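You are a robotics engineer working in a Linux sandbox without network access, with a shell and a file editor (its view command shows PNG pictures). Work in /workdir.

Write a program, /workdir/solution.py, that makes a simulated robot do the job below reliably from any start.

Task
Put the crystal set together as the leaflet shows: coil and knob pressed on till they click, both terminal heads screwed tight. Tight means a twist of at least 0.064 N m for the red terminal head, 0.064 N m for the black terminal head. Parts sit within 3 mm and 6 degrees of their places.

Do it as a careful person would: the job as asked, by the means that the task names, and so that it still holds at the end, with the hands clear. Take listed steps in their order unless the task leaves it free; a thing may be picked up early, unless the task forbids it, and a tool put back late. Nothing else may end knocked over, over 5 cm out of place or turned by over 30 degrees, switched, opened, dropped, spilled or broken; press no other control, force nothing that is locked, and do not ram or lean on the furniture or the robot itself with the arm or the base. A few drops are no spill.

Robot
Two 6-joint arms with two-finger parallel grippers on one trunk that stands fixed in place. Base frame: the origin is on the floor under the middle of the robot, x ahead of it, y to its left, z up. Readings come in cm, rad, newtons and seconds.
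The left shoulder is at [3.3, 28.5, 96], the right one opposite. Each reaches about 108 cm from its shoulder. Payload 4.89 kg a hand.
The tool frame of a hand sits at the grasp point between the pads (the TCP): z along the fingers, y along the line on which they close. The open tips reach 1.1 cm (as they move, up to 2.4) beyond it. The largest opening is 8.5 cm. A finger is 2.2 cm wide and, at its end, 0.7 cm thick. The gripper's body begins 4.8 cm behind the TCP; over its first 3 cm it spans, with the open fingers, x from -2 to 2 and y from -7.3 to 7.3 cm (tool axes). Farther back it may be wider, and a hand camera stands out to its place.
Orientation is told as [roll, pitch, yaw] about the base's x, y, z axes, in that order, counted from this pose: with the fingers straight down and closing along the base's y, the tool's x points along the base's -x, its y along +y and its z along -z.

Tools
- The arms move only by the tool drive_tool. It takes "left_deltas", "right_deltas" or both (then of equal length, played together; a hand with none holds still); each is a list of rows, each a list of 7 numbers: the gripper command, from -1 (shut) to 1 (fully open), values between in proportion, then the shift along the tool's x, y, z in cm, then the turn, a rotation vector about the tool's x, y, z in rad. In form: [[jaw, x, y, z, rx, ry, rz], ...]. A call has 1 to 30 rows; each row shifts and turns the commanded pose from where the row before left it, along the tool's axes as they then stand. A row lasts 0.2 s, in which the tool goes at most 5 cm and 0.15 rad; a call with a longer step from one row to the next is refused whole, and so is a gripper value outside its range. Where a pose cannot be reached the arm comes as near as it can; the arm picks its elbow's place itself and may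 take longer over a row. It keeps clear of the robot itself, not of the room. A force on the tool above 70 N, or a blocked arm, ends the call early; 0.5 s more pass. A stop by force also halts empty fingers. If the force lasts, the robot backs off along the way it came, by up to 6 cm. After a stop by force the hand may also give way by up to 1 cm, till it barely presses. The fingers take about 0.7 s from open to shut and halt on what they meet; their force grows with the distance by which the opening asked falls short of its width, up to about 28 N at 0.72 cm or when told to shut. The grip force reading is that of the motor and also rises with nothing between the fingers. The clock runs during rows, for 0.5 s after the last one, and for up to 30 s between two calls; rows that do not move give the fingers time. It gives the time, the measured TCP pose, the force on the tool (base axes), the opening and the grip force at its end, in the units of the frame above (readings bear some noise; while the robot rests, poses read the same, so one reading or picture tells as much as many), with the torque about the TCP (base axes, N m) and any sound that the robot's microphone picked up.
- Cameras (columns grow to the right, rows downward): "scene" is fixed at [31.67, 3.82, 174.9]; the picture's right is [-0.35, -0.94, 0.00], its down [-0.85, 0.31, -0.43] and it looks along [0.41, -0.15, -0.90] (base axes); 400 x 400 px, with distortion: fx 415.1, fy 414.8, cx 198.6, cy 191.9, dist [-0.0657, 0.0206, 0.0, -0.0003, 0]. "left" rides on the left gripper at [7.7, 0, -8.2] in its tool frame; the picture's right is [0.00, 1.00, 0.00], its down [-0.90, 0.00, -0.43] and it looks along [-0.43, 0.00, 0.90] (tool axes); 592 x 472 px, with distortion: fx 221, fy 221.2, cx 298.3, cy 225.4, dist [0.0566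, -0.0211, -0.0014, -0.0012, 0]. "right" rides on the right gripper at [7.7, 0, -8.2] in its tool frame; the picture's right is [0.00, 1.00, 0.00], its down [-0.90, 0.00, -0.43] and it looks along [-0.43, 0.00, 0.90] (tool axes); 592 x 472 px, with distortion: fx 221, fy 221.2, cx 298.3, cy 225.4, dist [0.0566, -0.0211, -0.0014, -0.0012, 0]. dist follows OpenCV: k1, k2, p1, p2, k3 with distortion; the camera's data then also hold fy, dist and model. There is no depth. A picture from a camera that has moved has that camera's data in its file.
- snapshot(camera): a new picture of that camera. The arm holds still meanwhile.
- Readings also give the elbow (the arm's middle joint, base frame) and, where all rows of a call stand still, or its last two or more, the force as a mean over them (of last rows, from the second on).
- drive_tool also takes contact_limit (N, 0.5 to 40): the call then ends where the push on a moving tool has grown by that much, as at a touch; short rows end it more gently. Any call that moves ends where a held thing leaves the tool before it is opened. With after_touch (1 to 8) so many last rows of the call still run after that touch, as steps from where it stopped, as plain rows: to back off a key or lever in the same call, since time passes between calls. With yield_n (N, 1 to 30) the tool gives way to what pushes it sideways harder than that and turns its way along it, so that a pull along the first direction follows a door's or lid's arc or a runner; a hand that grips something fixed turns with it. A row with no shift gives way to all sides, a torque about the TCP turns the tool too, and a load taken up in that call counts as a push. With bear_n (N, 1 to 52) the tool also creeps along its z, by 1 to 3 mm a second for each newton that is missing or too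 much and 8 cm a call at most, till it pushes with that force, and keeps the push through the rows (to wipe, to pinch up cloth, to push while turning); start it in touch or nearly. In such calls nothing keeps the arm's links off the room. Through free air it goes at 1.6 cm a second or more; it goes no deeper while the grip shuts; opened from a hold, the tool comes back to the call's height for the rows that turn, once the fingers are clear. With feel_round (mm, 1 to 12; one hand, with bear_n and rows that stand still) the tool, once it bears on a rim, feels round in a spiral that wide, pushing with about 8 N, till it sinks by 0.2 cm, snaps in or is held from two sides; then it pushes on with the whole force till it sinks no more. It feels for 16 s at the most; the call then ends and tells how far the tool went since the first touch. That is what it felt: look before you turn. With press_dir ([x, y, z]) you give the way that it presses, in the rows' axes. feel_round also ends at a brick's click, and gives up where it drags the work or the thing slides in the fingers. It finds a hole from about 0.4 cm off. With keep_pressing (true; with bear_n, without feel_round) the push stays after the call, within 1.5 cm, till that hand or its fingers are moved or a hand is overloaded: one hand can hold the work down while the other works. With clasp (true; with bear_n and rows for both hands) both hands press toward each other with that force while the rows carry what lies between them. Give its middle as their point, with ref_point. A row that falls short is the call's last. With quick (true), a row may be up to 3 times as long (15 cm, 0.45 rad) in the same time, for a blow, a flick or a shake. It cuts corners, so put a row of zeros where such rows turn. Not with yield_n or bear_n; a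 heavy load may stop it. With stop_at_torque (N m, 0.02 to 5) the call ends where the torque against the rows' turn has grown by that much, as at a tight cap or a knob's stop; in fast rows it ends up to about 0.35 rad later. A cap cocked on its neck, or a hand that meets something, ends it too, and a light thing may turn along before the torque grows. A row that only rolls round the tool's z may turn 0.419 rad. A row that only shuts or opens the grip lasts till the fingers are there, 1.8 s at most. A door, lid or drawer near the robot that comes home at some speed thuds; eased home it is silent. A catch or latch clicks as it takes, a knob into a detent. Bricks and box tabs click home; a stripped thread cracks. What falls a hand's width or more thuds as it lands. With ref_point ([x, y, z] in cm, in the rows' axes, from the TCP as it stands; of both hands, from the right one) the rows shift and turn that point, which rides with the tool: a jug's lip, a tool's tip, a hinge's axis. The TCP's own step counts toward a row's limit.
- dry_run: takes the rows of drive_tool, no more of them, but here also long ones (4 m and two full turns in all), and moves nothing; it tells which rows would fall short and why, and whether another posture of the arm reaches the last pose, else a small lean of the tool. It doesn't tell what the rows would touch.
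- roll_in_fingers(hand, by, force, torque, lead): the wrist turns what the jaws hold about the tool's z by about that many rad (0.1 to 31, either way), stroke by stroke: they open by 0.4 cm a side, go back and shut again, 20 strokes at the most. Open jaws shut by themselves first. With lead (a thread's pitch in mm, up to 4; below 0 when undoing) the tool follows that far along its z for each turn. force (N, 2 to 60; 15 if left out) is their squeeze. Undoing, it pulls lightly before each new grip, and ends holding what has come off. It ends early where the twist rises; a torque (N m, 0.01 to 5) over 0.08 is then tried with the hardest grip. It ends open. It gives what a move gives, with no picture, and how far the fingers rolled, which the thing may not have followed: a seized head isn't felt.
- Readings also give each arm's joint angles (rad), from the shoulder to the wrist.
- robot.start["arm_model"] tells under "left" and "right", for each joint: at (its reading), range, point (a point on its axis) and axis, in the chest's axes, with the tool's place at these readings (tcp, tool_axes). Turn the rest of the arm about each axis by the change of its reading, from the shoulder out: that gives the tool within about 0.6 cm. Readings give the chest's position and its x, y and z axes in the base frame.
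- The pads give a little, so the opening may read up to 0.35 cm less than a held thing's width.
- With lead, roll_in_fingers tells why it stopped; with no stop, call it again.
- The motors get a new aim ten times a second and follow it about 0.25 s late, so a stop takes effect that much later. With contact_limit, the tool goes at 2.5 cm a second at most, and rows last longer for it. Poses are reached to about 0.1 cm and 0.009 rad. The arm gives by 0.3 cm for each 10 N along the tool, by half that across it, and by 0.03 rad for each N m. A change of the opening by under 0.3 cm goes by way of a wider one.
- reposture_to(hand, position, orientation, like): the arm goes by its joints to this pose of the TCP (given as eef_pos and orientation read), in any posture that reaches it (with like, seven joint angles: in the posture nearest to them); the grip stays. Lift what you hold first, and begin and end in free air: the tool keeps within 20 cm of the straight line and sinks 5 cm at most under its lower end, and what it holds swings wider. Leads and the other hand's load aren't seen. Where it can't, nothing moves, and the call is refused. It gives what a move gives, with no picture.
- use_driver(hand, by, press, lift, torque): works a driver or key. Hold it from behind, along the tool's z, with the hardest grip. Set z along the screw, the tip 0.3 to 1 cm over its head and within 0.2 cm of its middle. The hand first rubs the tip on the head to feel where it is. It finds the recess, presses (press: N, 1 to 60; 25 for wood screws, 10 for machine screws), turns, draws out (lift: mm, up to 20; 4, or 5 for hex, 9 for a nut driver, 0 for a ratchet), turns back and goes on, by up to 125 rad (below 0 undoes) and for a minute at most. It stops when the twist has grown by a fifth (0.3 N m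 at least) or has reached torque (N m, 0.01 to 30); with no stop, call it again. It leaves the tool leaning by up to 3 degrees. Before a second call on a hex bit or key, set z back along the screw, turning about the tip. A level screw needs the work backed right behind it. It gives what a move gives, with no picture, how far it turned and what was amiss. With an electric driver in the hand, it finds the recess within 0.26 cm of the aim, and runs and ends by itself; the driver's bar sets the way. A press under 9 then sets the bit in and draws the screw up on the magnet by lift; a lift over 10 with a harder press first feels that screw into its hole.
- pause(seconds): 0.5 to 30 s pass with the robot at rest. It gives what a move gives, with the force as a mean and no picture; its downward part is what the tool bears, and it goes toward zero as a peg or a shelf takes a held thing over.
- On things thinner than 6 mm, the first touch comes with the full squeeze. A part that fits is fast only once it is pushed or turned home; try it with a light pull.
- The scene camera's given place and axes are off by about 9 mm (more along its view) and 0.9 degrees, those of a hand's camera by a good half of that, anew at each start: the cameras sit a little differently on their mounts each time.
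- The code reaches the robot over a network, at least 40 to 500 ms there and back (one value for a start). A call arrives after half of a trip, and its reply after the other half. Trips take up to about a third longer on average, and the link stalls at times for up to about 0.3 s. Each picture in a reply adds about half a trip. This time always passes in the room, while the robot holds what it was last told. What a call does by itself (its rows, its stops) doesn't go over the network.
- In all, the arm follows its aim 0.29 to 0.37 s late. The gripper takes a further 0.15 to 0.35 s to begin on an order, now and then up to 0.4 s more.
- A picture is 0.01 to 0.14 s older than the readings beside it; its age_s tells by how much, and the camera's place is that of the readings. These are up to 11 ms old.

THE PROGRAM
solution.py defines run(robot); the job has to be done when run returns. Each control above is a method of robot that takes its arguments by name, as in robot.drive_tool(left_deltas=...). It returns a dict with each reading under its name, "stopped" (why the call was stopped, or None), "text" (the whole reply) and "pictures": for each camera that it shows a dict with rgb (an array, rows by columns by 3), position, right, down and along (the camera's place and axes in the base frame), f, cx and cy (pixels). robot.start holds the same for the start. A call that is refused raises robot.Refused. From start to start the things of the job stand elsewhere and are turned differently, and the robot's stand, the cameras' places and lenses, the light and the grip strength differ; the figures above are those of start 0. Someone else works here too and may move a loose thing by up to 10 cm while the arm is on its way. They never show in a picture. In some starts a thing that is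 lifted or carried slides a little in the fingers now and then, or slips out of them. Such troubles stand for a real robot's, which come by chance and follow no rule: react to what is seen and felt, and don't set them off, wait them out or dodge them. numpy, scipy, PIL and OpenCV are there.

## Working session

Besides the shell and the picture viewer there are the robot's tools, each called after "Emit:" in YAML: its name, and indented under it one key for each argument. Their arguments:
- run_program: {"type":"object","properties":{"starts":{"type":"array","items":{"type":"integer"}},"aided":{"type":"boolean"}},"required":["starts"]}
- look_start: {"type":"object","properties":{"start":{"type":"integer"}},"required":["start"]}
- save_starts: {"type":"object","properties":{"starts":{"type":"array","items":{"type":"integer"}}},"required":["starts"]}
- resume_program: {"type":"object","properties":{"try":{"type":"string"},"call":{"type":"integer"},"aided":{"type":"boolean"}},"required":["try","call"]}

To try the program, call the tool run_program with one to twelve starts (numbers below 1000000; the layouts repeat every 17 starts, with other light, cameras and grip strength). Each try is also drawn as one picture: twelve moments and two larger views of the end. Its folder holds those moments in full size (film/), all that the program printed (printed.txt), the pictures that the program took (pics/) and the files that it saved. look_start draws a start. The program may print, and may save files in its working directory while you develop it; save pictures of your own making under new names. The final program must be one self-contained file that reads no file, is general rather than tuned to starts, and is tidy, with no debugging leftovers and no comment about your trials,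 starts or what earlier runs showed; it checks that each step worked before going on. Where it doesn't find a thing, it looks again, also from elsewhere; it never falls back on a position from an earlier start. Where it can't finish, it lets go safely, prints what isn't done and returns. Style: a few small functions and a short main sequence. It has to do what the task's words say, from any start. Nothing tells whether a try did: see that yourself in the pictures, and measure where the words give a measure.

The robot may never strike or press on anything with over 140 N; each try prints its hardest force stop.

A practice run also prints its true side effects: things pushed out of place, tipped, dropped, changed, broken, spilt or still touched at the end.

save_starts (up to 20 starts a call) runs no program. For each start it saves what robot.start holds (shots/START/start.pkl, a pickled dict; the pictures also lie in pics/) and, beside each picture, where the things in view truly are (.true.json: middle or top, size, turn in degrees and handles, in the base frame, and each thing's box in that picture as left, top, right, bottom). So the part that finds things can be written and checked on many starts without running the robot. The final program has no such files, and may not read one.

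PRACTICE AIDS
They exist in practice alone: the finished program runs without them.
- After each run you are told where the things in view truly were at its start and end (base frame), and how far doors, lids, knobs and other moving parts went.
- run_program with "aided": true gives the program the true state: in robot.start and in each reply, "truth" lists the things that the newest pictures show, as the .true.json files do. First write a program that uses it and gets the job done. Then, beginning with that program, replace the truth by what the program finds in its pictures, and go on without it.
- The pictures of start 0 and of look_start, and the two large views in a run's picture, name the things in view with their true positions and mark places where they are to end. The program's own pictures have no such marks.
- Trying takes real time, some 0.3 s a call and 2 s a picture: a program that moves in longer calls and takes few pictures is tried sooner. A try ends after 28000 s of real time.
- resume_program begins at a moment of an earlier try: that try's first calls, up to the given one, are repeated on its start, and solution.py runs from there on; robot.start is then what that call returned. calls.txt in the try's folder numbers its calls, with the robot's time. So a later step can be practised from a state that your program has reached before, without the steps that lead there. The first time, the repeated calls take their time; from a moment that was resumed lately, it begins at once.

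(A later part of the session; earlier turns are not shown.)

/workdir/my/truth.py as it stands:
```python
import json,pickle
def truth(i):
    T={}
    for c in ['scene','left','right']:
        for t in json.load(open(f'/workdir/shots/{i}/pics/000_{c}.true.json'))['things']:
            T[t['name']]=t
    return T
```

```bash
cd /workdir; python3 -c "
import sys,pickle; sys.path.insert(0,'my')
from truth import *
names=['crystal set','crystal cup','glass tube','whisker cap','green ring coil','cream skirted knob','red terminal head','black terminal head']
for i in [0,17,1,18,5,22,39,9,26,43,10,27,44,12,29,46,15,32,49,14,1000,1001]:
    T=truth(i)
    d=pickle.load(open(f'shots/{i}/start.pkl','rb'))
    print(i,i%17,[(T[n]['centre'][:2],T[n]['tilt']) if n in T else None for n in names], d['pictures']['scene']['position'],d['right_eef_pos'])
"
```

```text
0 0 [([79.4, 5.5], 0), ([60.1, 13.5], 0), ([63.1, -14.1], 0), ([67.4, 13.5], 0), ([93.1, -10.3], 0), ([87.0, -12.3], 0), ([52.0, 0.7], 0), ([61.7, 16.7], 0)] [ 31.67   3.82 174.9 ] [62.73, -21.95, 103.12]
17 0 [([79.4, 5.5], 0), ([60.1, 13.5], 0), ([63.1, -14.1], 0), ([67.4, 13.5], 0), ([93.1, -10.3], 0), ([87.0, -12.3], 0), ([52.0, 0.7], 0), ([61.7, 16.7], 0)] [ -6.28  10.48 143.39] [60.38, -31.73, 101.06]
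1 1 [([87.8, 15.3], 0), ([56.9, 6.9], 0), ([58.3, 17.3], 0), ([71.8, 23.7], 0), ([97.2, -0.4], 0), ([78.4, -11.7], 0), ([78.0, 7.8], 0), ([81.2, 3.5], 0)] [ 98.66 -38.7  153.44] [53.02, -18.18, 102.76]
18 1 [([87.8, 15.3], 0), ([56.9, 6.9], 0), ([58.3, 17.3], 0), ([71.8, 23.7], 0), ([97.2, -0.4], 0), ([78.4, -11.7], 0), ([78.0, 7.8], 0), ([81.2, 3.5], 0)] [ 84.73 -35.98 157.46] [58.62, -15.37, 104.89]
5 5 [([90.8, 10.5], 0), ([75.9, -8.1], 0), ([69.7, 10.2], 0), ([75.2, 20.2], 0), ([100.7, -3.8], 0), ([77.4, 2.7], 0), ([81.7, -9.9], 0), ([81.7, -18.1], 90)] [ 74.45 -33.27 210.31] [62.82, -29.23, 105.94]
22 5 [([90.8, 10.5], 0), ([75.9, -8.1], 0), ([69.7, 10.2], 0), ([75.2, 20.2], 0), ([100.7, -3.8], 0), ([77.4, 2.7], 0), ([81.7, -9.9], 0), ([81.7, -18.1], 90)] [113.8  -60.01 138.53] [59.14, -24.6, 101.3]
39 5 [([90.8, 10.5], 0), ([75.9, -8.1], 0), ([69.7, 10.2], 0), ([75.2, 20.2], 0), ([100.7, -3.8], 0), ([77.4, 2.7], 0), ([81.7, -9.9], 0), ([81.7, -18.1], 90)] [108.58 -54.09 146.83] [53.85, -15.52, 104.44]
9 9 [([80.6, 0.0], 0), ([59.1, -9.8], 41), ([67.8, -13.9], 0), ([66.9, 12.7], 0), ([91.8, -12.0], 0), ([73.9, -22.2], 0), ([51.5, 0.4], 0), ([95.3, -5.5], 0)] [ 79.65 -55.09 158.04] [57.6, -34.37, 110.22]
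26 9 [([80.6, 0.0], 0), ([59.1, -9.8], 41), ([67.8, -13.9], 0), ([66.9, 12.7], 0), ([91.8, -12.0], 0), ([73.9, -22.2], 0), ([51.5, 0.4], 0), ([95.3, -5.5], 0)] [ 81.87 -66.74 151.02] [62.61, -27.72, 106.28]
43 9 [([80.6, 0.0], 0), ([59.1, -9.8], 41), ([67.8, -13.9], 0), ([66.9, 12.7], 0), ([91.8, -12.0], 0), ([73.9, -22.2], 0), ([51.5, 0.4], 0), ([95.3, -5.5], 0)] [-28.83  12.09 162.98] [65.73, -40.11, 105.68]
10 10 [([56.7, -42.8], 0), ([40.9, -42.6], 0), ([34.5, -50.6], 0), ([52.5, -27.9], 0), ([53.7, -62.9], 0), ([30.6, -42.3], 16), ([58.8, -23.1], 0), ([33.1, -63.3], 0)] [  0.93 -86.21 148.15] [41.09, -44.65, 102.38]
27 10 [([56.7, -42.8], 0), ([40.9, -42.6], 0), ([34.5, -50.6], 0), ([52.5, -27.9], 0), ([53.7, -62.9], 0), ([30.6, -42.3], 16), ([58.8, -23.1], 0), ([33.1, -63.3], 0)] [ 24.21 -88.3  157.37] [41.91, -43.51, 108.2]
44 10 [([56.7, -42.8], 0), ([40.9, -42.6], 0), ([34.5, -50.6], 0), ([52.5, -27.9], 0), ([53.7, -62.9], 0), ([30.6, -42.3], 16), ([58.8, -23.1], 0), ([33.1, -63.3], 0)] [  25.41 -101.91  144.3 ] [46.58, -52.03, 109.37]
12 12 [([75.7, 2.8], 0), ([52.0, -1.6], 0), ([69.0, 20.8], 0), ([64.7, 16.6], 0), ([90.2, -7.4], 0), ([72.1, -10.4], 0), ([62.6, -15.1], 180), ([77.0, 18.9], 0)] [  8.15  -8.08 157.28] [53.54, -16.5, 102.94]
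29 12 [([75.7, 2.8], 0), ([52.0, -1.6], 0), ([69.0, 20.8], 0), ([64.7, 16.6], 0), ([90.2, -7.4], 0), ([72.1, -10.4], 0), ([62.6, -15.1], 180), ([77.0, 18.9], 0)] [ 94.49 -87.05 175.42] [60.15, -20.34, 102.01]
46 12 [([75.7, 2.8], 0), ([52.0, -1.6], 0), ([69.0, 20.8], 0), ([64.7, 16.6], 0), ([90.2, -7.4], 0), ([72.1, -10.4], 0), ([62.6, -15.1], 180), ([77.0, 18.9], 0)] [ 97.37 -85.98 175.52] [53.24, -26.46, 106.43]
15 15 [([86.0, 13.4], 0), ([77.1, -0.1], 0), ([66.6, 35.6], 0), ([68.2, 27.2], 0), ([93.7, 3.2], 0), ([72.1, -7.5], 17), ([88.2, 1.1], 0), ([64.8, 14.9], 0)] [ 79.32 -50.03 152.81] [53.53, -16.6, 104.7]
32 15 [([86.0, 13.4], 0), ([77.1, -0.1], 0), ([66.6, 35.6], 0), ([68.2, 27.2], 0), ([93.7, 3.2], 0), ([72.1, -7.5], 17), ([88.2, 1.1], 0), ([64.8, 14.9], 0)] [ 91.92 -33.64 159.34] [65.08, -18.26, 106.4]
49 15 [([86.0, 13.4], 0), ([77.1, -0.1], 0), ([66.6, 35.6], 0), ([68.2, 27.2], 0), ([93.7, 3.2], 0), ([72.1, -7.5], 17), ([88.2, 1.1], 0), ([64.8, 14.9], 0)] [ 97.47 -51.52 137.85] [64.27, -17.13, 106.84]
14 14 [([90.3, 8.7], 0), ([83.9, -17.8], 0), ([56.7, 13.1], 0), ([74.2, 19.6], 0), ([98.9, -5.1], 0), ([92.4, -16.3], 0), ([73.1, 25.1], 0), ([61.9, 9.8], 0)] [ 87.27 -62.25 190.3 ] [59.39, -19.6, 111.27]
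1000 14 [([90.3, 8.7], 0), ([83.9, -17.8], 0), ([56.7, 13.1], 0), ([74.2, 19.6], 0), ([98.9, -5.1], 0), ([92.4, -16.3], 0), ([73.1, 25.1], 0), ([61.9, 9.8], 0)] [113.38 -76.25 170.67] [54.81, -11.81, 110.19]
1001 15 [([86.0, 13.4], 0), ([77.1, -0.1], 0), ([66.6, 35.6], 0), ([68.2, 27.2], 0), ([93.7, 3.2], 0), ([72.1, -7.5], 17), ([88.2, 1.1], 0), ([64.8, 14.9], 0)] [109.39 -70.29 168.97] [60.25, -13.81, 103.96]
```

```bash
cd /workdir; cat > my/lib0.py <<'EOF'
import numpy as np, pickle, math
from scipy.spatial.transform import Rotation as Rot
R0=np.diag([-1.,1,-1])
def Rof(o): return Rot.from_euler('xyz',o).as_matrix()@R0
def oof(R): return Rot.from_matrix(R@R0).as_euler('xyz')
def Rz(a): return Rot.from_euler('z',a).as_matrix()
def Ry(a): return Rot.from_euler('y',a).as_matrix()
def Rx(a): return Rot.from_euler('x',a).as_matrix()
class Bot:
    def __init__(s,robot):
        s.r=robot; s.last=robot.start; s.jaw={'left':1.,'right':1.}; s.n=0
    def pose(s,h): return np.array(s.last[h+'_eef_pos'],float),Rof(s.last[h+'_orientation'])
    def rows(s,h,p,R,jaw=None,step=4.5,ang=0.14,frm=None):
        p0,Ra=frm or s.pose(h); p=np.array(p,float)
        rv=Rot.from_matrix(Ra.T@R).as_rotvec()
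        n=max(1,math.ceil(np.linalg.norm(p-p0)/step),math.ceil(np.linalg.norm(rv)/ang))
        out=[];Rc=Ra
        for i in range(n):
            out.append([s.jaw[h] if jaw is None else jaw,*(Rc.T@(p-p0)/n),*(rv/n)])
            Rc=Rc@Rot.from_rotvec(rv/n).as_matrix()
        return [[float(v) for v in r] for r in out]
    def drive(s,h,rows,**k):
        for i in range(0,len(rows),30):
            s.last=s.r.drive_tool(**{h+'_deltas':rows[i:i+30]},**k)
            if s.last['stopped']: print('STOP',s.last['stopped']); break
        s.jaw[h]=rows[-1][0]
        return s.last
    def move(s,h,p,R,jaw=None,step=4.5,ang=0.14,**k):
        r=s.drive(h,s.rows(h,p,R,jaw,step,ang),**k)
        q,Q=s.pose(h)
        print('move',h,np.round(p,2),'err',np.round(q-p,2),np.round(Rot.from_matrix(Q@R.T).as_rotvec(),3),'F',r[h+'_force'],'gap',r[h+'_finger_gap'],'t',r['time_s'],list(r.get('pictures',{})))
        return r
    def snap(s,c,name=None):
        r=s.r.snapshot(camera=c)
        pic=r['pictures'][c]
        s.n+=1
        pickle.dump({k:v for k,v in r.items()},open(f'{name or "snap%03d"%s.n}.pkl','wb'))
        return r
EOF
cat > my/e1.py <<'EOF'
def run(robot):
    b=Bot(robot)
    T={t['name']:t for t in robot.start['truth']} if isinstance(robot.start['truth'],list) else robot.start['truth']
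    print(T)
    # leaflet
    c=np.array([99.4,26.1,87.3]); yaw=np.radians(47)
    h='left'
    for dist,side,up in [(24,0,0),(13,12,4),(13,0,4),(13,-12,4),(13,8,-4),(13,-8,-4)]:
        pitch=np.radians(-30)
        R=Rz(yaw)@Ry(pitch)@R0
        along=R@np.array([-.43,0,.903]); right=R@np.array([0,1,0]); down=R@np.array([-.903,0,-.43])
        cam=c-along*(dist+6)+right*side+down*(up-0)
        p=cam-R@np.array([7.7,0,-8.2])
        print(p)
        r=b.move(h,p,R)
        print(r['text'])
        r=b.snap(h)
    print(r['text'])
EOF
cat my/lib0.py my/e1.py > solution.py
```

```text
(no output)
```

Emit:
run_program:
  starts: [8]
  aided: true

```text
start 8: the program ran to its end; ended at 11 s after 12 calls; force stops 0; side effects: none; picture: runs/004_start8/film.png
truly, at the start (base frame, cm): crystal set middle [79.1, 0.4, 78.3], turned -46.0 degrees; crystal cup middle [69.5, -2.8, 76.3], turned -178.0 degrees; glass tube middle [56.0, 6.0, 77.1], turned 21.0 degrees; whisker cap middle [68.3, 14.4, 78.0], turned -46.0 degrees; green ring coil middle [93.4, -10.1, 79.8], turned -46.0 degrees; cream skirted knob middle [85.8, -18.4, 76.1], turned -91.0 degrees; red terminal head middle [63.5, 15.4, 75.9], turned -113.0 degrees; black terminal head middle [59.0, -11.0, 74.8], turned 80.0 degrees; blue t-shirt middle [48.4, 32.6, 78.8]; yellow duster middle [70.0, 47.9, 75.8]; wash basket middle [47.4, 30.4, 76.5], turned -135.0 degrees; crystal set leaflet middle [99.4, 26.1, 87.3], turned -43.0 degrees
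truly, at the end (base frame, cm): crystal set middle [79.1, 0.4, 78.3], turned -46.0 degrees; crystal cup middle [69.5, -2.8, 76.3], turned -178.0 degrees; glass tube middle [56.0, 6.0, 77.1], turned 21.0 degrees; whisker cap middle [68.3, 14.4, 78.0], turned -46.0 degrees; green ring coil middle [93.4, -10.1, 79.8], turned -46.0 degrees; cream skirted knob middle [85.8, -18.4, 76.1], turned -91.0 degrees; red terminal head middle [63.5, 15.4, 75.9], turned -113.0 degrees; black terminal head middle [59.0, -11.0, 74.8], turned 80.0 degrees; crystal set leaflet middle [99.4, 26.1, 87.3], turned -43.0 degrees; teal job board middle [77.6, -1.0, 75.8], turned -46.0 degrees
ort by 1.5 cm and 0.0 rad)
right_eef_pos: [64.46, -31.27, 107.13]
right_orientation: [0.0, 0.0, 0.0]
right_force: [0.1, 0.6, -0.6]
right_wrist_torque: [-0.03, 0.0, 0.01]
right_finger_gap: 8.54
right_grasp_force: 0.0
right_joint angles: [-0.045, 0.218, 0.0, 1.511, 1.73, 1.571, -0.045]
right_elbow: [15.39, -41.42, 137.35]
left joints allow a turn about the tool's z of: [3.84, -2.094]
chest position: [-0.02, -0.01, 96.0]
chest axes: [[1.0, 0.0, 0.0001], [0.0, 1.0, -0.0001], [-0.0001, 0.0001, 1.0]]
[88.67041621 26.32416356 91.52642585]
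move left [88.67 26.32 91.53] err [-0.09  0.18 -0.01] [-0.003 -0.005 -0.002] F [0.2, 0.7, -0.2] gap 8.51 t 9.1 []
time_s: 9.1
left_eef_pos: [88.58, 26.5, 91.52]
left_orientation: [-0.007, -0.525, 0.822]
left_force: [0.2, 0.7, -0.2]
left_wrist_torque: [-0.03, 0.0, -0.03]
left_finger_gap: 8.51
left_grasp_force: 0.1
left_joint angles: [0.145, 0.831, 0.0, 1.143, 2.299, 1.991, 0.894]
left_elbow: [37.11, 36.95, 124.85]
right_eef_pos: [64.46, -31.26, 107.12]
right_orientation: [0.0, 0.0, 0.0]
right_force: [0.4, -0.1, 0.3]
right_wrist_torque: [-0.01, -0.01, 0.01]
right_finger_gap: 8.54
right_grasp_force: 0.1
right_joint angles: [-0.045, 0.218, 0.0, 1.511, 1.73, 1.571, -0.045]
right_elbow: [15.39, -41.42, 137.35]
left joints allow a turn about the tool's z of: [3.84, -2.094]
chest position: [-0.02, -0.01, 96.0]
chest axes: [[1.0, 0.0002, 0.0], [-0.0002, 1.0, 0.0], [0.0, 0.0, 1.0]]
[100.37207544  15.4121898   91.52642585]
move left [100.37  15.41  91.53] err [-1.72  1.32  0.11] [-0.001  0.001 -0.   ] F [-0.3, 0.0, 0.5] gap 8.51 t 11.1 []
time_s: 11.1
left_eef_pos: [98.65, 16.73, 91.64]
left_orientation: [0.0, -0.522, 0.82]
left_force: [-0.3, 0.0, 0.5]
left_wrist_torque: [-0.02, 0.0, -0.01]
left_finger_gap: 8.51
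left_grasp_force: 0.1
left_joint angles: [0.236, 1.358, 0.0, 0.087, 1.721, 2.019, 0.993]
left_elbow: [46.18, 31.56, 105.31]
left hand out of reach, approached as far as the arm can: row 4 (row 4: joint 3 at its end (1 is at the shoulder); short by 2.4 cm and 0.0 rad)
right_eef_pos: [64.45, -31.29, 107.12]
right_orientation: [0.0, 0.0, 0.0]
right_force: [-0.2, 0.3, -0.5]
right_wrist_torque: [0.02, 0.02, 0.02]
right_finger_gap: 8.54
right_grasp_force: 0.0
right_joint angles: [-0.047, 0.218, 0.0, 1.511, 1.73, 1.571, -0.045]
right_elbow: [15.39, -41.42, 137.35]
left joints allow a turn about the tool's z of: [4.014, -1.92]
chest position: [-0.01, -0.02, 96.0]
chest axes: [[1.0, -0.0001, 0.0], [0.0001, 1.0, 0.0], [0.0, 0.0, 1.0]]
taken
```

```bash
cd /workdir; ls -R runs/004_start8; cat runs/004_start8/calls.txt; grep -E "^move|STOP" runs/004_start8/printed.txt; head -c 3000 runs/004_start8/printed.txt
```

```text
runs/004_start8:
calls.txt
film
film.png
pics
printed.txt
snap001.pkl
snap002.pkl
snap003.pkl
snap004.pkl
snap005.pkl
snap006.pkl
solution.py

runs/004_start8/film:
00_0s.png
01_0s.png
02_6s.png
03_6s.png
04_6s.png
05_6s.png
06_11s.png
07_11s.png
08_11s.png
09_11s.png
10_11s.png
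11_11s.png

runs/004_start8/pics:
000_left.json
000_left.png
000_right.json
000_right.png
000_scene.json
000_scene.png
002_left.json
002_left.png
004_left.json
004_left.png
007_left.json
007_left.png
009_left.json
009_left.png
011_left.json
011_left.png
014_left.json
014_left.png
1 2.4 s drive_tool
2 2.5 s snapshot
3 4.2 s drive_tool
4 4.3 s snapshot
5 5.7 s drive_tool
6 5.8 s snapshot
7 7.1 s drive_tool
8 7.2 s snapshot
9 9.1 s drive_tool
10 9.2 s snapshot
11 11.1 s drive_tool
12 11.2 s snapshot
move left [ 89.89  15.9  101.06] err [ 0.16  0.04 -0.04] [0.002 0.002 0.003] F [0.6, -0.4, -0.1] gap 8.51 t 2.4 []
move left [88.84 32.37 98.12] err [-0.32 -0.07  0.05] [-0.001 -0.003  0.   ] F [-0.8, 0.0, -1.2] gap 8.51 t 4.2 []
move left [97.61 24.19 98.12] err [ 0.05 -0.19  0.  ] [-0.001 -0.002 -0.001] F [-0.6, 0.0, 0.7] gap 8.51 t 5.7 []
move left [106.39  16.    98.12] err [-6.91  6.42 -0.18] [-0.001 -0.002 -0.002] F [0.1, 0.2, -0.1] gap 8.51 t 7.1 []
move left [88.67 26.32 91.53] err [-0.09  0.18 -0.01] [-0.003 -0.005 -0.002] F [0.2, 0.7, -0.2] gap 8.51 t 9.1 []
move left [100.37  15.41  91.53] err [-1.72  1.32  0.11] [-0.001  0.001 -0.   ] F [-0.3, 0.0, 0.5] gap 8.51 t 11.1 []
{'crystal set': {'name': 'crystal set', 'centre': [79.1, 0.4, 78.3], 'size': [19.0, 13.6, 6.4], 'yaw': -46.0, 'tilt': 0, 'foot_top_z': [75.1, 81.5]}, 'crystal cup': {'name': 'crystal cup', 'centre': [69.5, -2.8, 76.3], 'size': [1.4, 1.4, 2.4], 'yaw': -178.0, 'tilt': 0, 'foot_top_z': [75.1, 77.4]}, 'glass tube': {'name': 'glass tube', 'centre': [56.0, 6.0, 77.1], 'size': [3.1, 3.0, 4.0], 'yaw': 21.0, 'tilt': 0, 'foot_top_z': [75.1, 79.1]}, 'whisker cap': {'name': 'whisker cap', 'centre': [68.3, 14.4, 78.0], 'size': [3.2, 3.2, 4.2], 'yaw': -46.0, 'tilt': 0, 'foot_top_z': [75.9, 80.1]}, 'green ring coil':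 {'name': 'green ring coil', 'centre': [93.4, -10.1, 79.8], 'size': [6.0, 1.6, 8.8], 'yaw': -46.0, 'tilt': 0, 'foot_top_z': [75.4, 84.2]}, 'cream skirted knob': {'name': 'cream skirted knob', 'centre': [85.8, -18.4, 76.1], 'size': [5.2, 5.2, 2.0], 'yaw': -91.0, 'tilt': 0, 'foot_top_z': [75.1, 77.1]}, 'red terminal head': {'name': 'red terminal head', 'centre': [63.5, 15.4, 75.9], 'size': [1.9, 1.9, 1.6], 'yaw': -113.0, 'tilt': 0, 'foot_top_z': [75.1, 76.7]}, 'black terminal head': {'name': 'black terminal head', 'centre': [59.0, -11.0, 74.8], 'size': [1.9, 1.9, 1.6], 'yaw': 80.0, 'tilt': 0, 'foot_top_z': [74.0, 75.6]}, 'blue t-shirt': {'name': 'blue t-shirt', 'centre': [48.4, 32.6, 78.8], 'corners': [[33.4, 26.6, 75.1], [47.2, 19.4, 74.6], [58.2, 33.4, 80.5], [47.0, 44.0, 74.7]], 'top_z': 88.8}, 'yellow duster': {'name': 'yellow duster', 'centre': [70.0, 47.9, 75.8], 'corners': [[59.2, 43.4, 76.3], [75.6, 39.1, 74.7], [80.0, 51.6, 75.7], [64.6, 53.1, 76.6]], 'top_z': 79.9}, 'wash basket': {'name': 'wash basket', 'centre': [47.4, 30.4, 76.5], 'size': [35.0, 27.0, 5.0], 'yaw': -135.0, 'tilt': 0, 'foot_top_z': [74.0, 79.0]}, 'crystal set leaflet': {'name': 'crystal set leaflet', 'centre': [99.4, 26.1, 87.3], 'size': [42.0, 19.3, 26.5], 'yaw': -43.0, 'tilt': 0, 'foot_top_z': [74.0, 100.5]}}
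[ 89.88726038  15.89883569 101.05921988]
move left [ 89.89  15.9  101.06] err [ 0.16  0.04 -0.04] [0.002 0.002 0.003] F [0.6, -0.4, -0.1] gap 8.51 t 2.4 []
time_s: 2.4
left_eef_pos: [90.05, 15.94, 101.02]
left_orientation: [0.003, -0.524, 0.822]
left_force: [0.6, -0.4, -0.1]
left_wrist_torque: [0.03, 0.01, 0.03]
left_finger_gap: 8.51
left_grasp_force: 0.1
left_joint angles: [0.271, 0.915, 0.0, 0.719, 1.888, 2.033, 1.035]
left_elbow: [38.24, 32.23, 121.81]
right_eef_pos: [64.44, -31.29, 107.13]
right_orientation: [0.0, -0.002, 0.0]
right_force: [0.1, -0.2, 0.0]
right_wrist_torque: [0.0, 0.02, -0.03]
right_finger_gap: 8.54
right_grasp_force: 0.0
right_joint angles: [-0.045, 0.218, 0.0, 1.511, 1.73, 1.571, -0.045]
right_elbow: [15.39, -41.42, 137.35]
left joints allow a turn about the tool's z of: [4.014, -1.92]
chest position: [-0.01, -0.02, 96.0]
chest axes: [[1.0, -0.0001, 0.0], [0.0001, 1.0, 0.0001], [0.0, -0.0001, 1.0]]
[88.83866021 32.3696999  98.11755324]
move left [88.84 32.37 98.12] err [-0.32 -0.07  0.05] [-0.001 -0.003  0.   ] F [-0.8, 0.0, -1.2] gap 8.51 t 4
```

View /workdir/runs/004_start8/film.png

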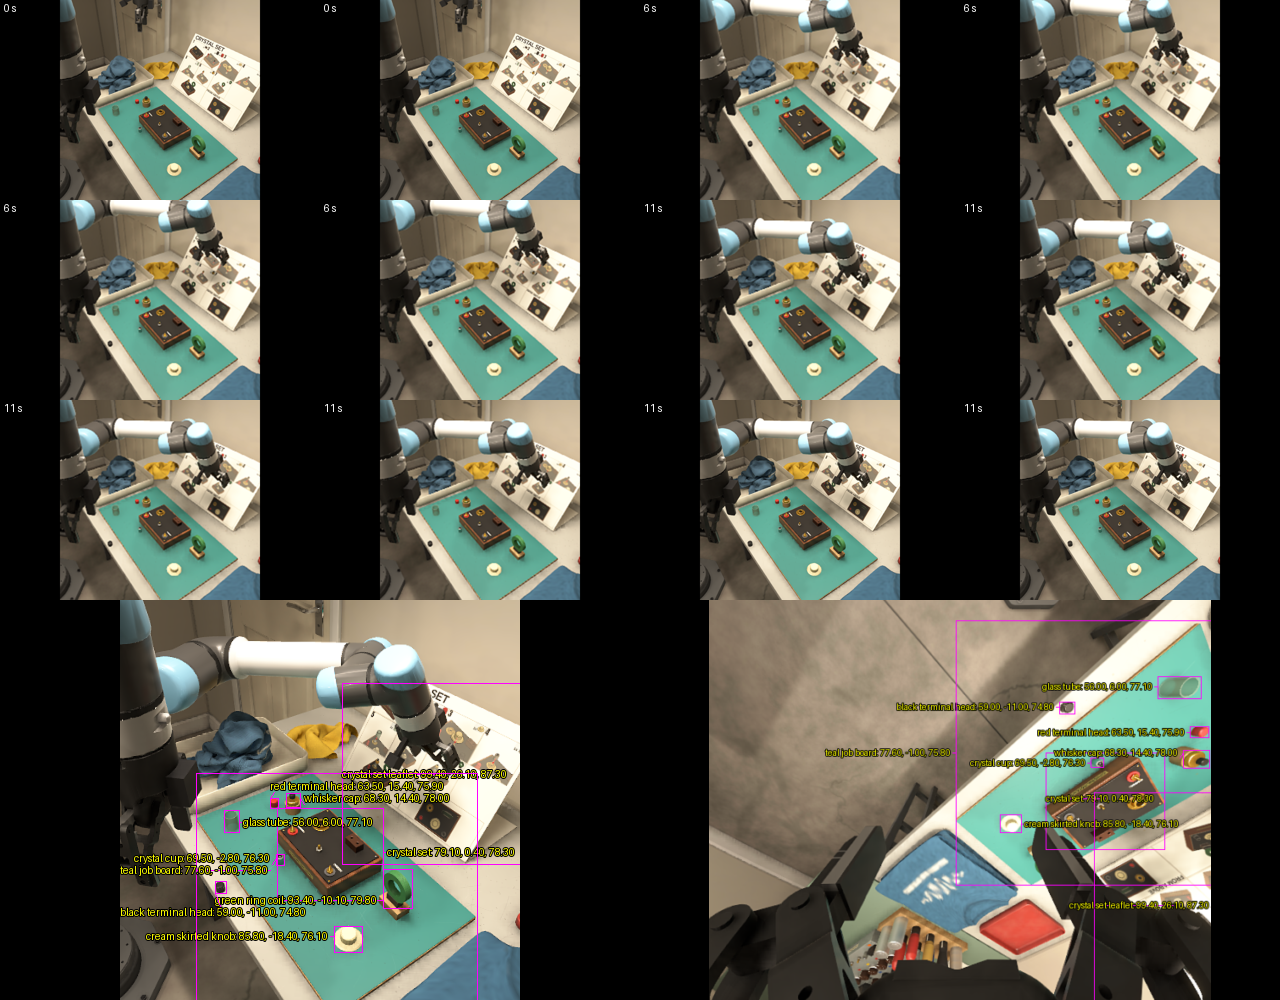

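```bash
cd /workdir; python3 -c "
from PIL import Image
W=Image.new('RGB',(592*3,472*2))
for i,n in enumerate([2,4,7,9,11,14]):
    W.paste(Image.open(f'runs/004_start8/pics/{n:03d}_left.png').rotate(180),(592*(i%3),472*(i//3)))
W.save('my/v.png')"
```

```text
(no output)
```

View /workdir/my/v.png

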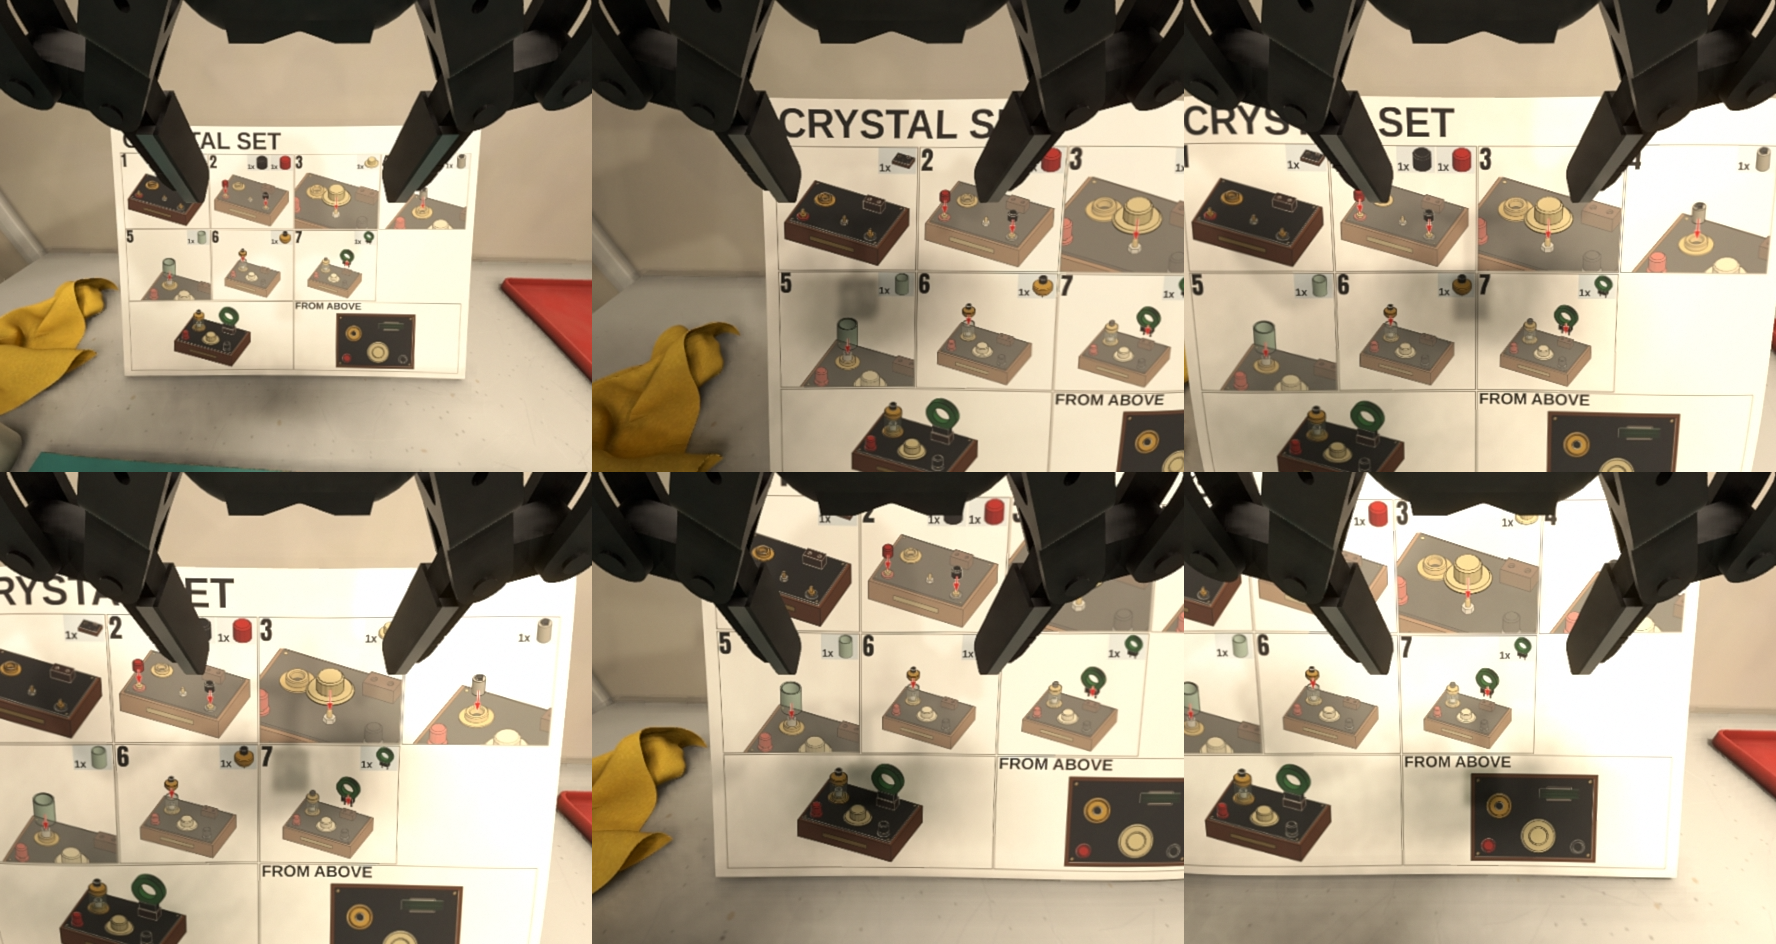

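```bash
cd /workdir; cat > my/e2.py <<'EOF'
def camview(b,h,target,yaw,pitch,dist,name,off=0.0):
    R=Rz(yaw)@Ry(pitch)@R0
    along=R@np.array([-.43,0,.903]); down=R@np.array([-.903,0,-.43])
    cam=np.array(target)-(along+down*off)*dist
    p=cam-R@np.array([7.7,0,-8.2])
    q,Q=b.pose(h)
    if q[2]<92 and np.linalg.norm(q-p)>3: b.move(h,[q[0],q[1],92],Q)
    if p[2]<92 and np.linalg.norm(q-p)>3: b.move(h,[p[0],p[1],92],R)
    b.move(h,p,R,contact_limit=5 if p[2]<92 else None) if p[2]<92 else b.move(h,p,R)
    b.last=b.r.pause(seconds=0.5)
    b.snap(h,name)
def run(robot):
    b=Bot(robot)
    T={t['name']:t for t in robot.start['truth']}
    c=np.array(T['crystal set']['centre']); c[2]=79
    b.move('left',[40,50,110],R0)
    h='right'
    k=0
    for yaw in [-100,-45,0,45,100]:
        for pitch,dist in [(0,17),(-20,14),(20,19)]:
            camview(b,h,c,np.radians(yaw),np.radians(pitch),dist,f'base{k:02d}',-0.2); k+=1
    for n in ['crystal cup','glass tube','whisker cap','green ring coil','cream skirted knob','red terminal head','black terminal head']:
        c=np.array(T[n]['centre'])
        yaw={'crystal cup':-45,'glass tube':-45,'whisker cap':-45,'green ring coil':45,'cream skirted knob':45,'red terminal head':-45,'black terminal head':45}[n]
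        for pitch,dist in [(0,13+2*('coil' in n)),(-40,8+2*('coil' in n))]:
            camview(b,h,c,np.radians(yaw),np.radians(pitch),dist,n.replace(' ','_')+str(pitch),-0.35)
EOF
cat my/lib0.py my/e2.py > solution.py
```

```text
(no output)
```

Emit:
run_program:
  starts: [8]
  aided: true

```text
start 8: the program ran to its end; ended at 179 s after 123 calls; force stops 0; side effects: none; picture: runs/005_start8/film.png
truly, at the start (base frame, cm): crystal set middle [79.1, 0.4, 78.3], turned -46.0 degrees; crystal cup middle [69.5, -2.8, 76.3], turned -178.0 degrees; glass tube middle [56.0, 6.0, 77.1], turned 21.0 degrees; whisker cap middle [68.3, 14.4, 78.0], turned -46.0 degrees; green ring coil middle [93.4, -10.1, 79.8], turned -46.0 degrees; cream skirted knob middle [85.8, -18.4, 76.1], turned -91.0 degrees; red terminal head middle [63.5, 15.4, 75.9], turned -113.0 degrees; black terminal head middle [59.0, -11.0, 74.8], turned 80.0 degrees; blue t-shirt middle [48.4, 32.6, 78.8]; yellow duster middle [70.0, 47.9, 75.8]; wash basket middle [47.4, 30.4, 76.5], turned -135.0 degrees; crystal set leaflet middle [99.4, 26.1, 87.3], turned -43.0 degrees
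truly, at the end (base frame, cm): crystal set middle [79.1, 0.4, 78.3], turned -46.0 degrees; crystal cup middle [69.5, -2.8, 76.3], turned -178.0 degrees; glass tube middle [56.0, 6.0, 77.1], turned 21.0 degrees; whisker cap middle [68.3, 14.4, 78.0], turned -46.0 degrees; green ring coil middle [93.4, -10.1, 79.8], turned -46.0 degrees; cream skirted knob middle [85.8, -18.4, 76.1], turned -91.0 degrees; red terminal head middle [63.5, 15.4, 75.9], turned -113.0 degrees; black terminal head middle [59.0, -11.0, 74.8], turned 80.0 degrees; teal job board middle [77.6, -1.0, 75.8], turned -46.0 degrees; blue t-shirt middle [48.4, 32.6, 78.8]; wash basket middle [47.4, 30.4, 76.5], turned -135.0 degrees
r [ 0.06  0.1  -0.11] [0.    0.    0.002] F [0.3, -0.1, -0.2] gap 8.54 t 112.0 []
move right [72.7 10.  92. ] err [-0.24 -0.06 -0.12] [-0.006 -0.001 -0.004] F [0.5, -0.3, 0.9] gap 8.54 t 113.8 []
move right [72.7 10.  83.5] err [-0.08  0.13 -0.06] [0.004 0.001 0.005] F [-0.7, -0.1, -0.8] gap 8.54 t 118.0 []
move right [71.87 10.83 82.54] err [ 0.14 -0.03  0.22] [ 0.004  0.004 -0.002] F [-0.5, -0.1, 0.6] gap 8.54 t 121.3 []
move right [72.01 10.78 92.  ] err [ 0.05  0.08 -0.13] [0. 0. 0.] F [0.2, -0.6, 0.1] gap 8.54 t 124.1 []
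move right [97.64 -5.86 92.  ] err [-6.49  3.94 -0.02] [ 0.002 -0.193 -0.367] F [-0.2, 0.4, -0.1] gap 8.54 t 127.0 []
move right [97.64 -5.86 87.4 ] err [-6.34  3.86  4.47] [ 0.002 -0.189 -0.36 ] F [-0.2, 0.3, 0.1] gap 8.54 t 128.0 []
move right [91.28 -2.01 92.  ] err [ 0.01 -0.09 -0.01] [0. 0. 0.] F [-0.6, 0.3, 0.6] gap 8.54 t 130.3 []
move right [95.89 -7.61 92.  ] err [0.04 0.03 0.15] [-0.002 -0.005  0.002] F [-0.3, 0.0, -0.2] gap 8.54 t 132.2 []
move right [95.89 -7.61 85.81] err [-0.06  0.14  0.01] [-0.001  0.003  0.003] F [-0.1, -0.1, 0.0] gap 8.54 t 135.4 []
move right [95.82 -7.46 92.  ] err [-0.08 -0.05 -0.14] [-0.001  0.001 -0.002] F [0.4, 0.2, -0.3] gap 8.54 t 137.9 []
move right [ 90.2 -14.   92. ] err [ 0.12 -0.08  0.09] [ 0.005 -0.002 -0.   ] F [-0.2, 0.5, 0.7] gap 8.54 t 139.9 []
move right [ 90.2 -14.   81.6] err [-0.17  0.06 -0.08] [-0.006 -0.003 -0.   ] F [0.1, -0.8, 0.1] gap 8.54 t 144.9 []
move right [ 89.37 -14.83  80.64] err [0.11 0.03 0.08] [-0.001  0.006 -0.002] F [0.7, -0.1, 0.3] gap 8.54 t 148.2 []
move right [ 89.49 -14.82  92.  ] err [ 0.07 -0.02  0.07] [ 0.001 -0.001 -0.   ] F [0.5, -0.5, -1.0] gap 8.54 t 150.9 []
move right [67.9 11.  92. ] err [-0.13 -0.11 -0.09] [-0.002 -0.005  0.001] F [-0.1, -0.1, -0.1] gap 8.54 t 154.3 []
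move right [67.9 11.  81.4] err [ 0.2  -0.01  0.04] [0.006 0.006 0.003] F [-0.6, 0.5, 0.2] gap 8.54 t 159.2 []
move right [67.07 11.83 80.44] err [-0.12  0.06  0.05] [ 0.     0.    -0.002] F [-0.4, -0.2, 0.1] gap 8.54 t 162.7 []
move right [66.93 11.88 92.  ] err [-0.07 -0.13  0.03] [0.001 0.001 0.   ] F [-0.2, -0.3, -0.2] gap 8.54 t 165.5 []
move right [63.4 -6.6 92. ] err [-0.05  0.1   0.01] [ 0.001 -0.006 -0.001] F [0.0, -0.2, 0.0] gap 8.54 t 168.8 []
move right [63.4 -6.6 80.3] err [-0.06  0.04  0.13] [-0.004  0.004 -0.003] F [-0.2, 0.4, -0.5] gap 8.54 t 174.4 []
move right [62.57 -7.43 79.34] err [-0.02 -0.01 -0.12] [ 0.001  0.001 -0.002] F [0.5, 0.5, 0.2] gap 8.54 t 177.7 []
```

```bash
cd /workdir; cat > my/mont.py <<'EOF'
import pickle,sys,numpy as np
from PIL import Image, ImageDraw
def load(f):
    d=pickle.load(open(f,'rb')); return list(d['pictures'].values())[0]
def mont(files,out,cols=3,crop=None,scale=1):
    ims=[]
    for f in files:
        im=Image.fromarray(load(f)['rgb']) if f.endswith('pkl') else Image.open(f).convert('RGB')
        if crop: im=im.crop(crop)
        if scale!=1: im=im.resize((int(im.width*scale),int(im.height*scale)),Image.BICUBIC)
        ImageDraw.Draw(im).text((3,3),f.split('/')[-1],fill=(255,255,0))
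        ims.append(im)
    w,h=ims[0].size
    W=Image.new('RGB',(w*cols,h*((len(ims)+cols-1)//cols)))
    for i,im in enumerate(ims): W.paste(im,(w*(i%cols),h*(i//cols)))
    W.save(out)
EOF
python3 -c "
import sys,glob; sys.path.insert(0,'my')
from mont import *
d='runs/005_start8/'
mont([d+f'base{k:02d}.pkl' for k in [3,4,5,6,7,13]],'my/v.png',3,(0,0,592,400),1)
mont(sorted(f for f in glob.glob(d+'*.pkl') if 'base' not in f),'my/v2.png',5,(218,60,378,240),2.4)
"
```

```text
(no output)
```

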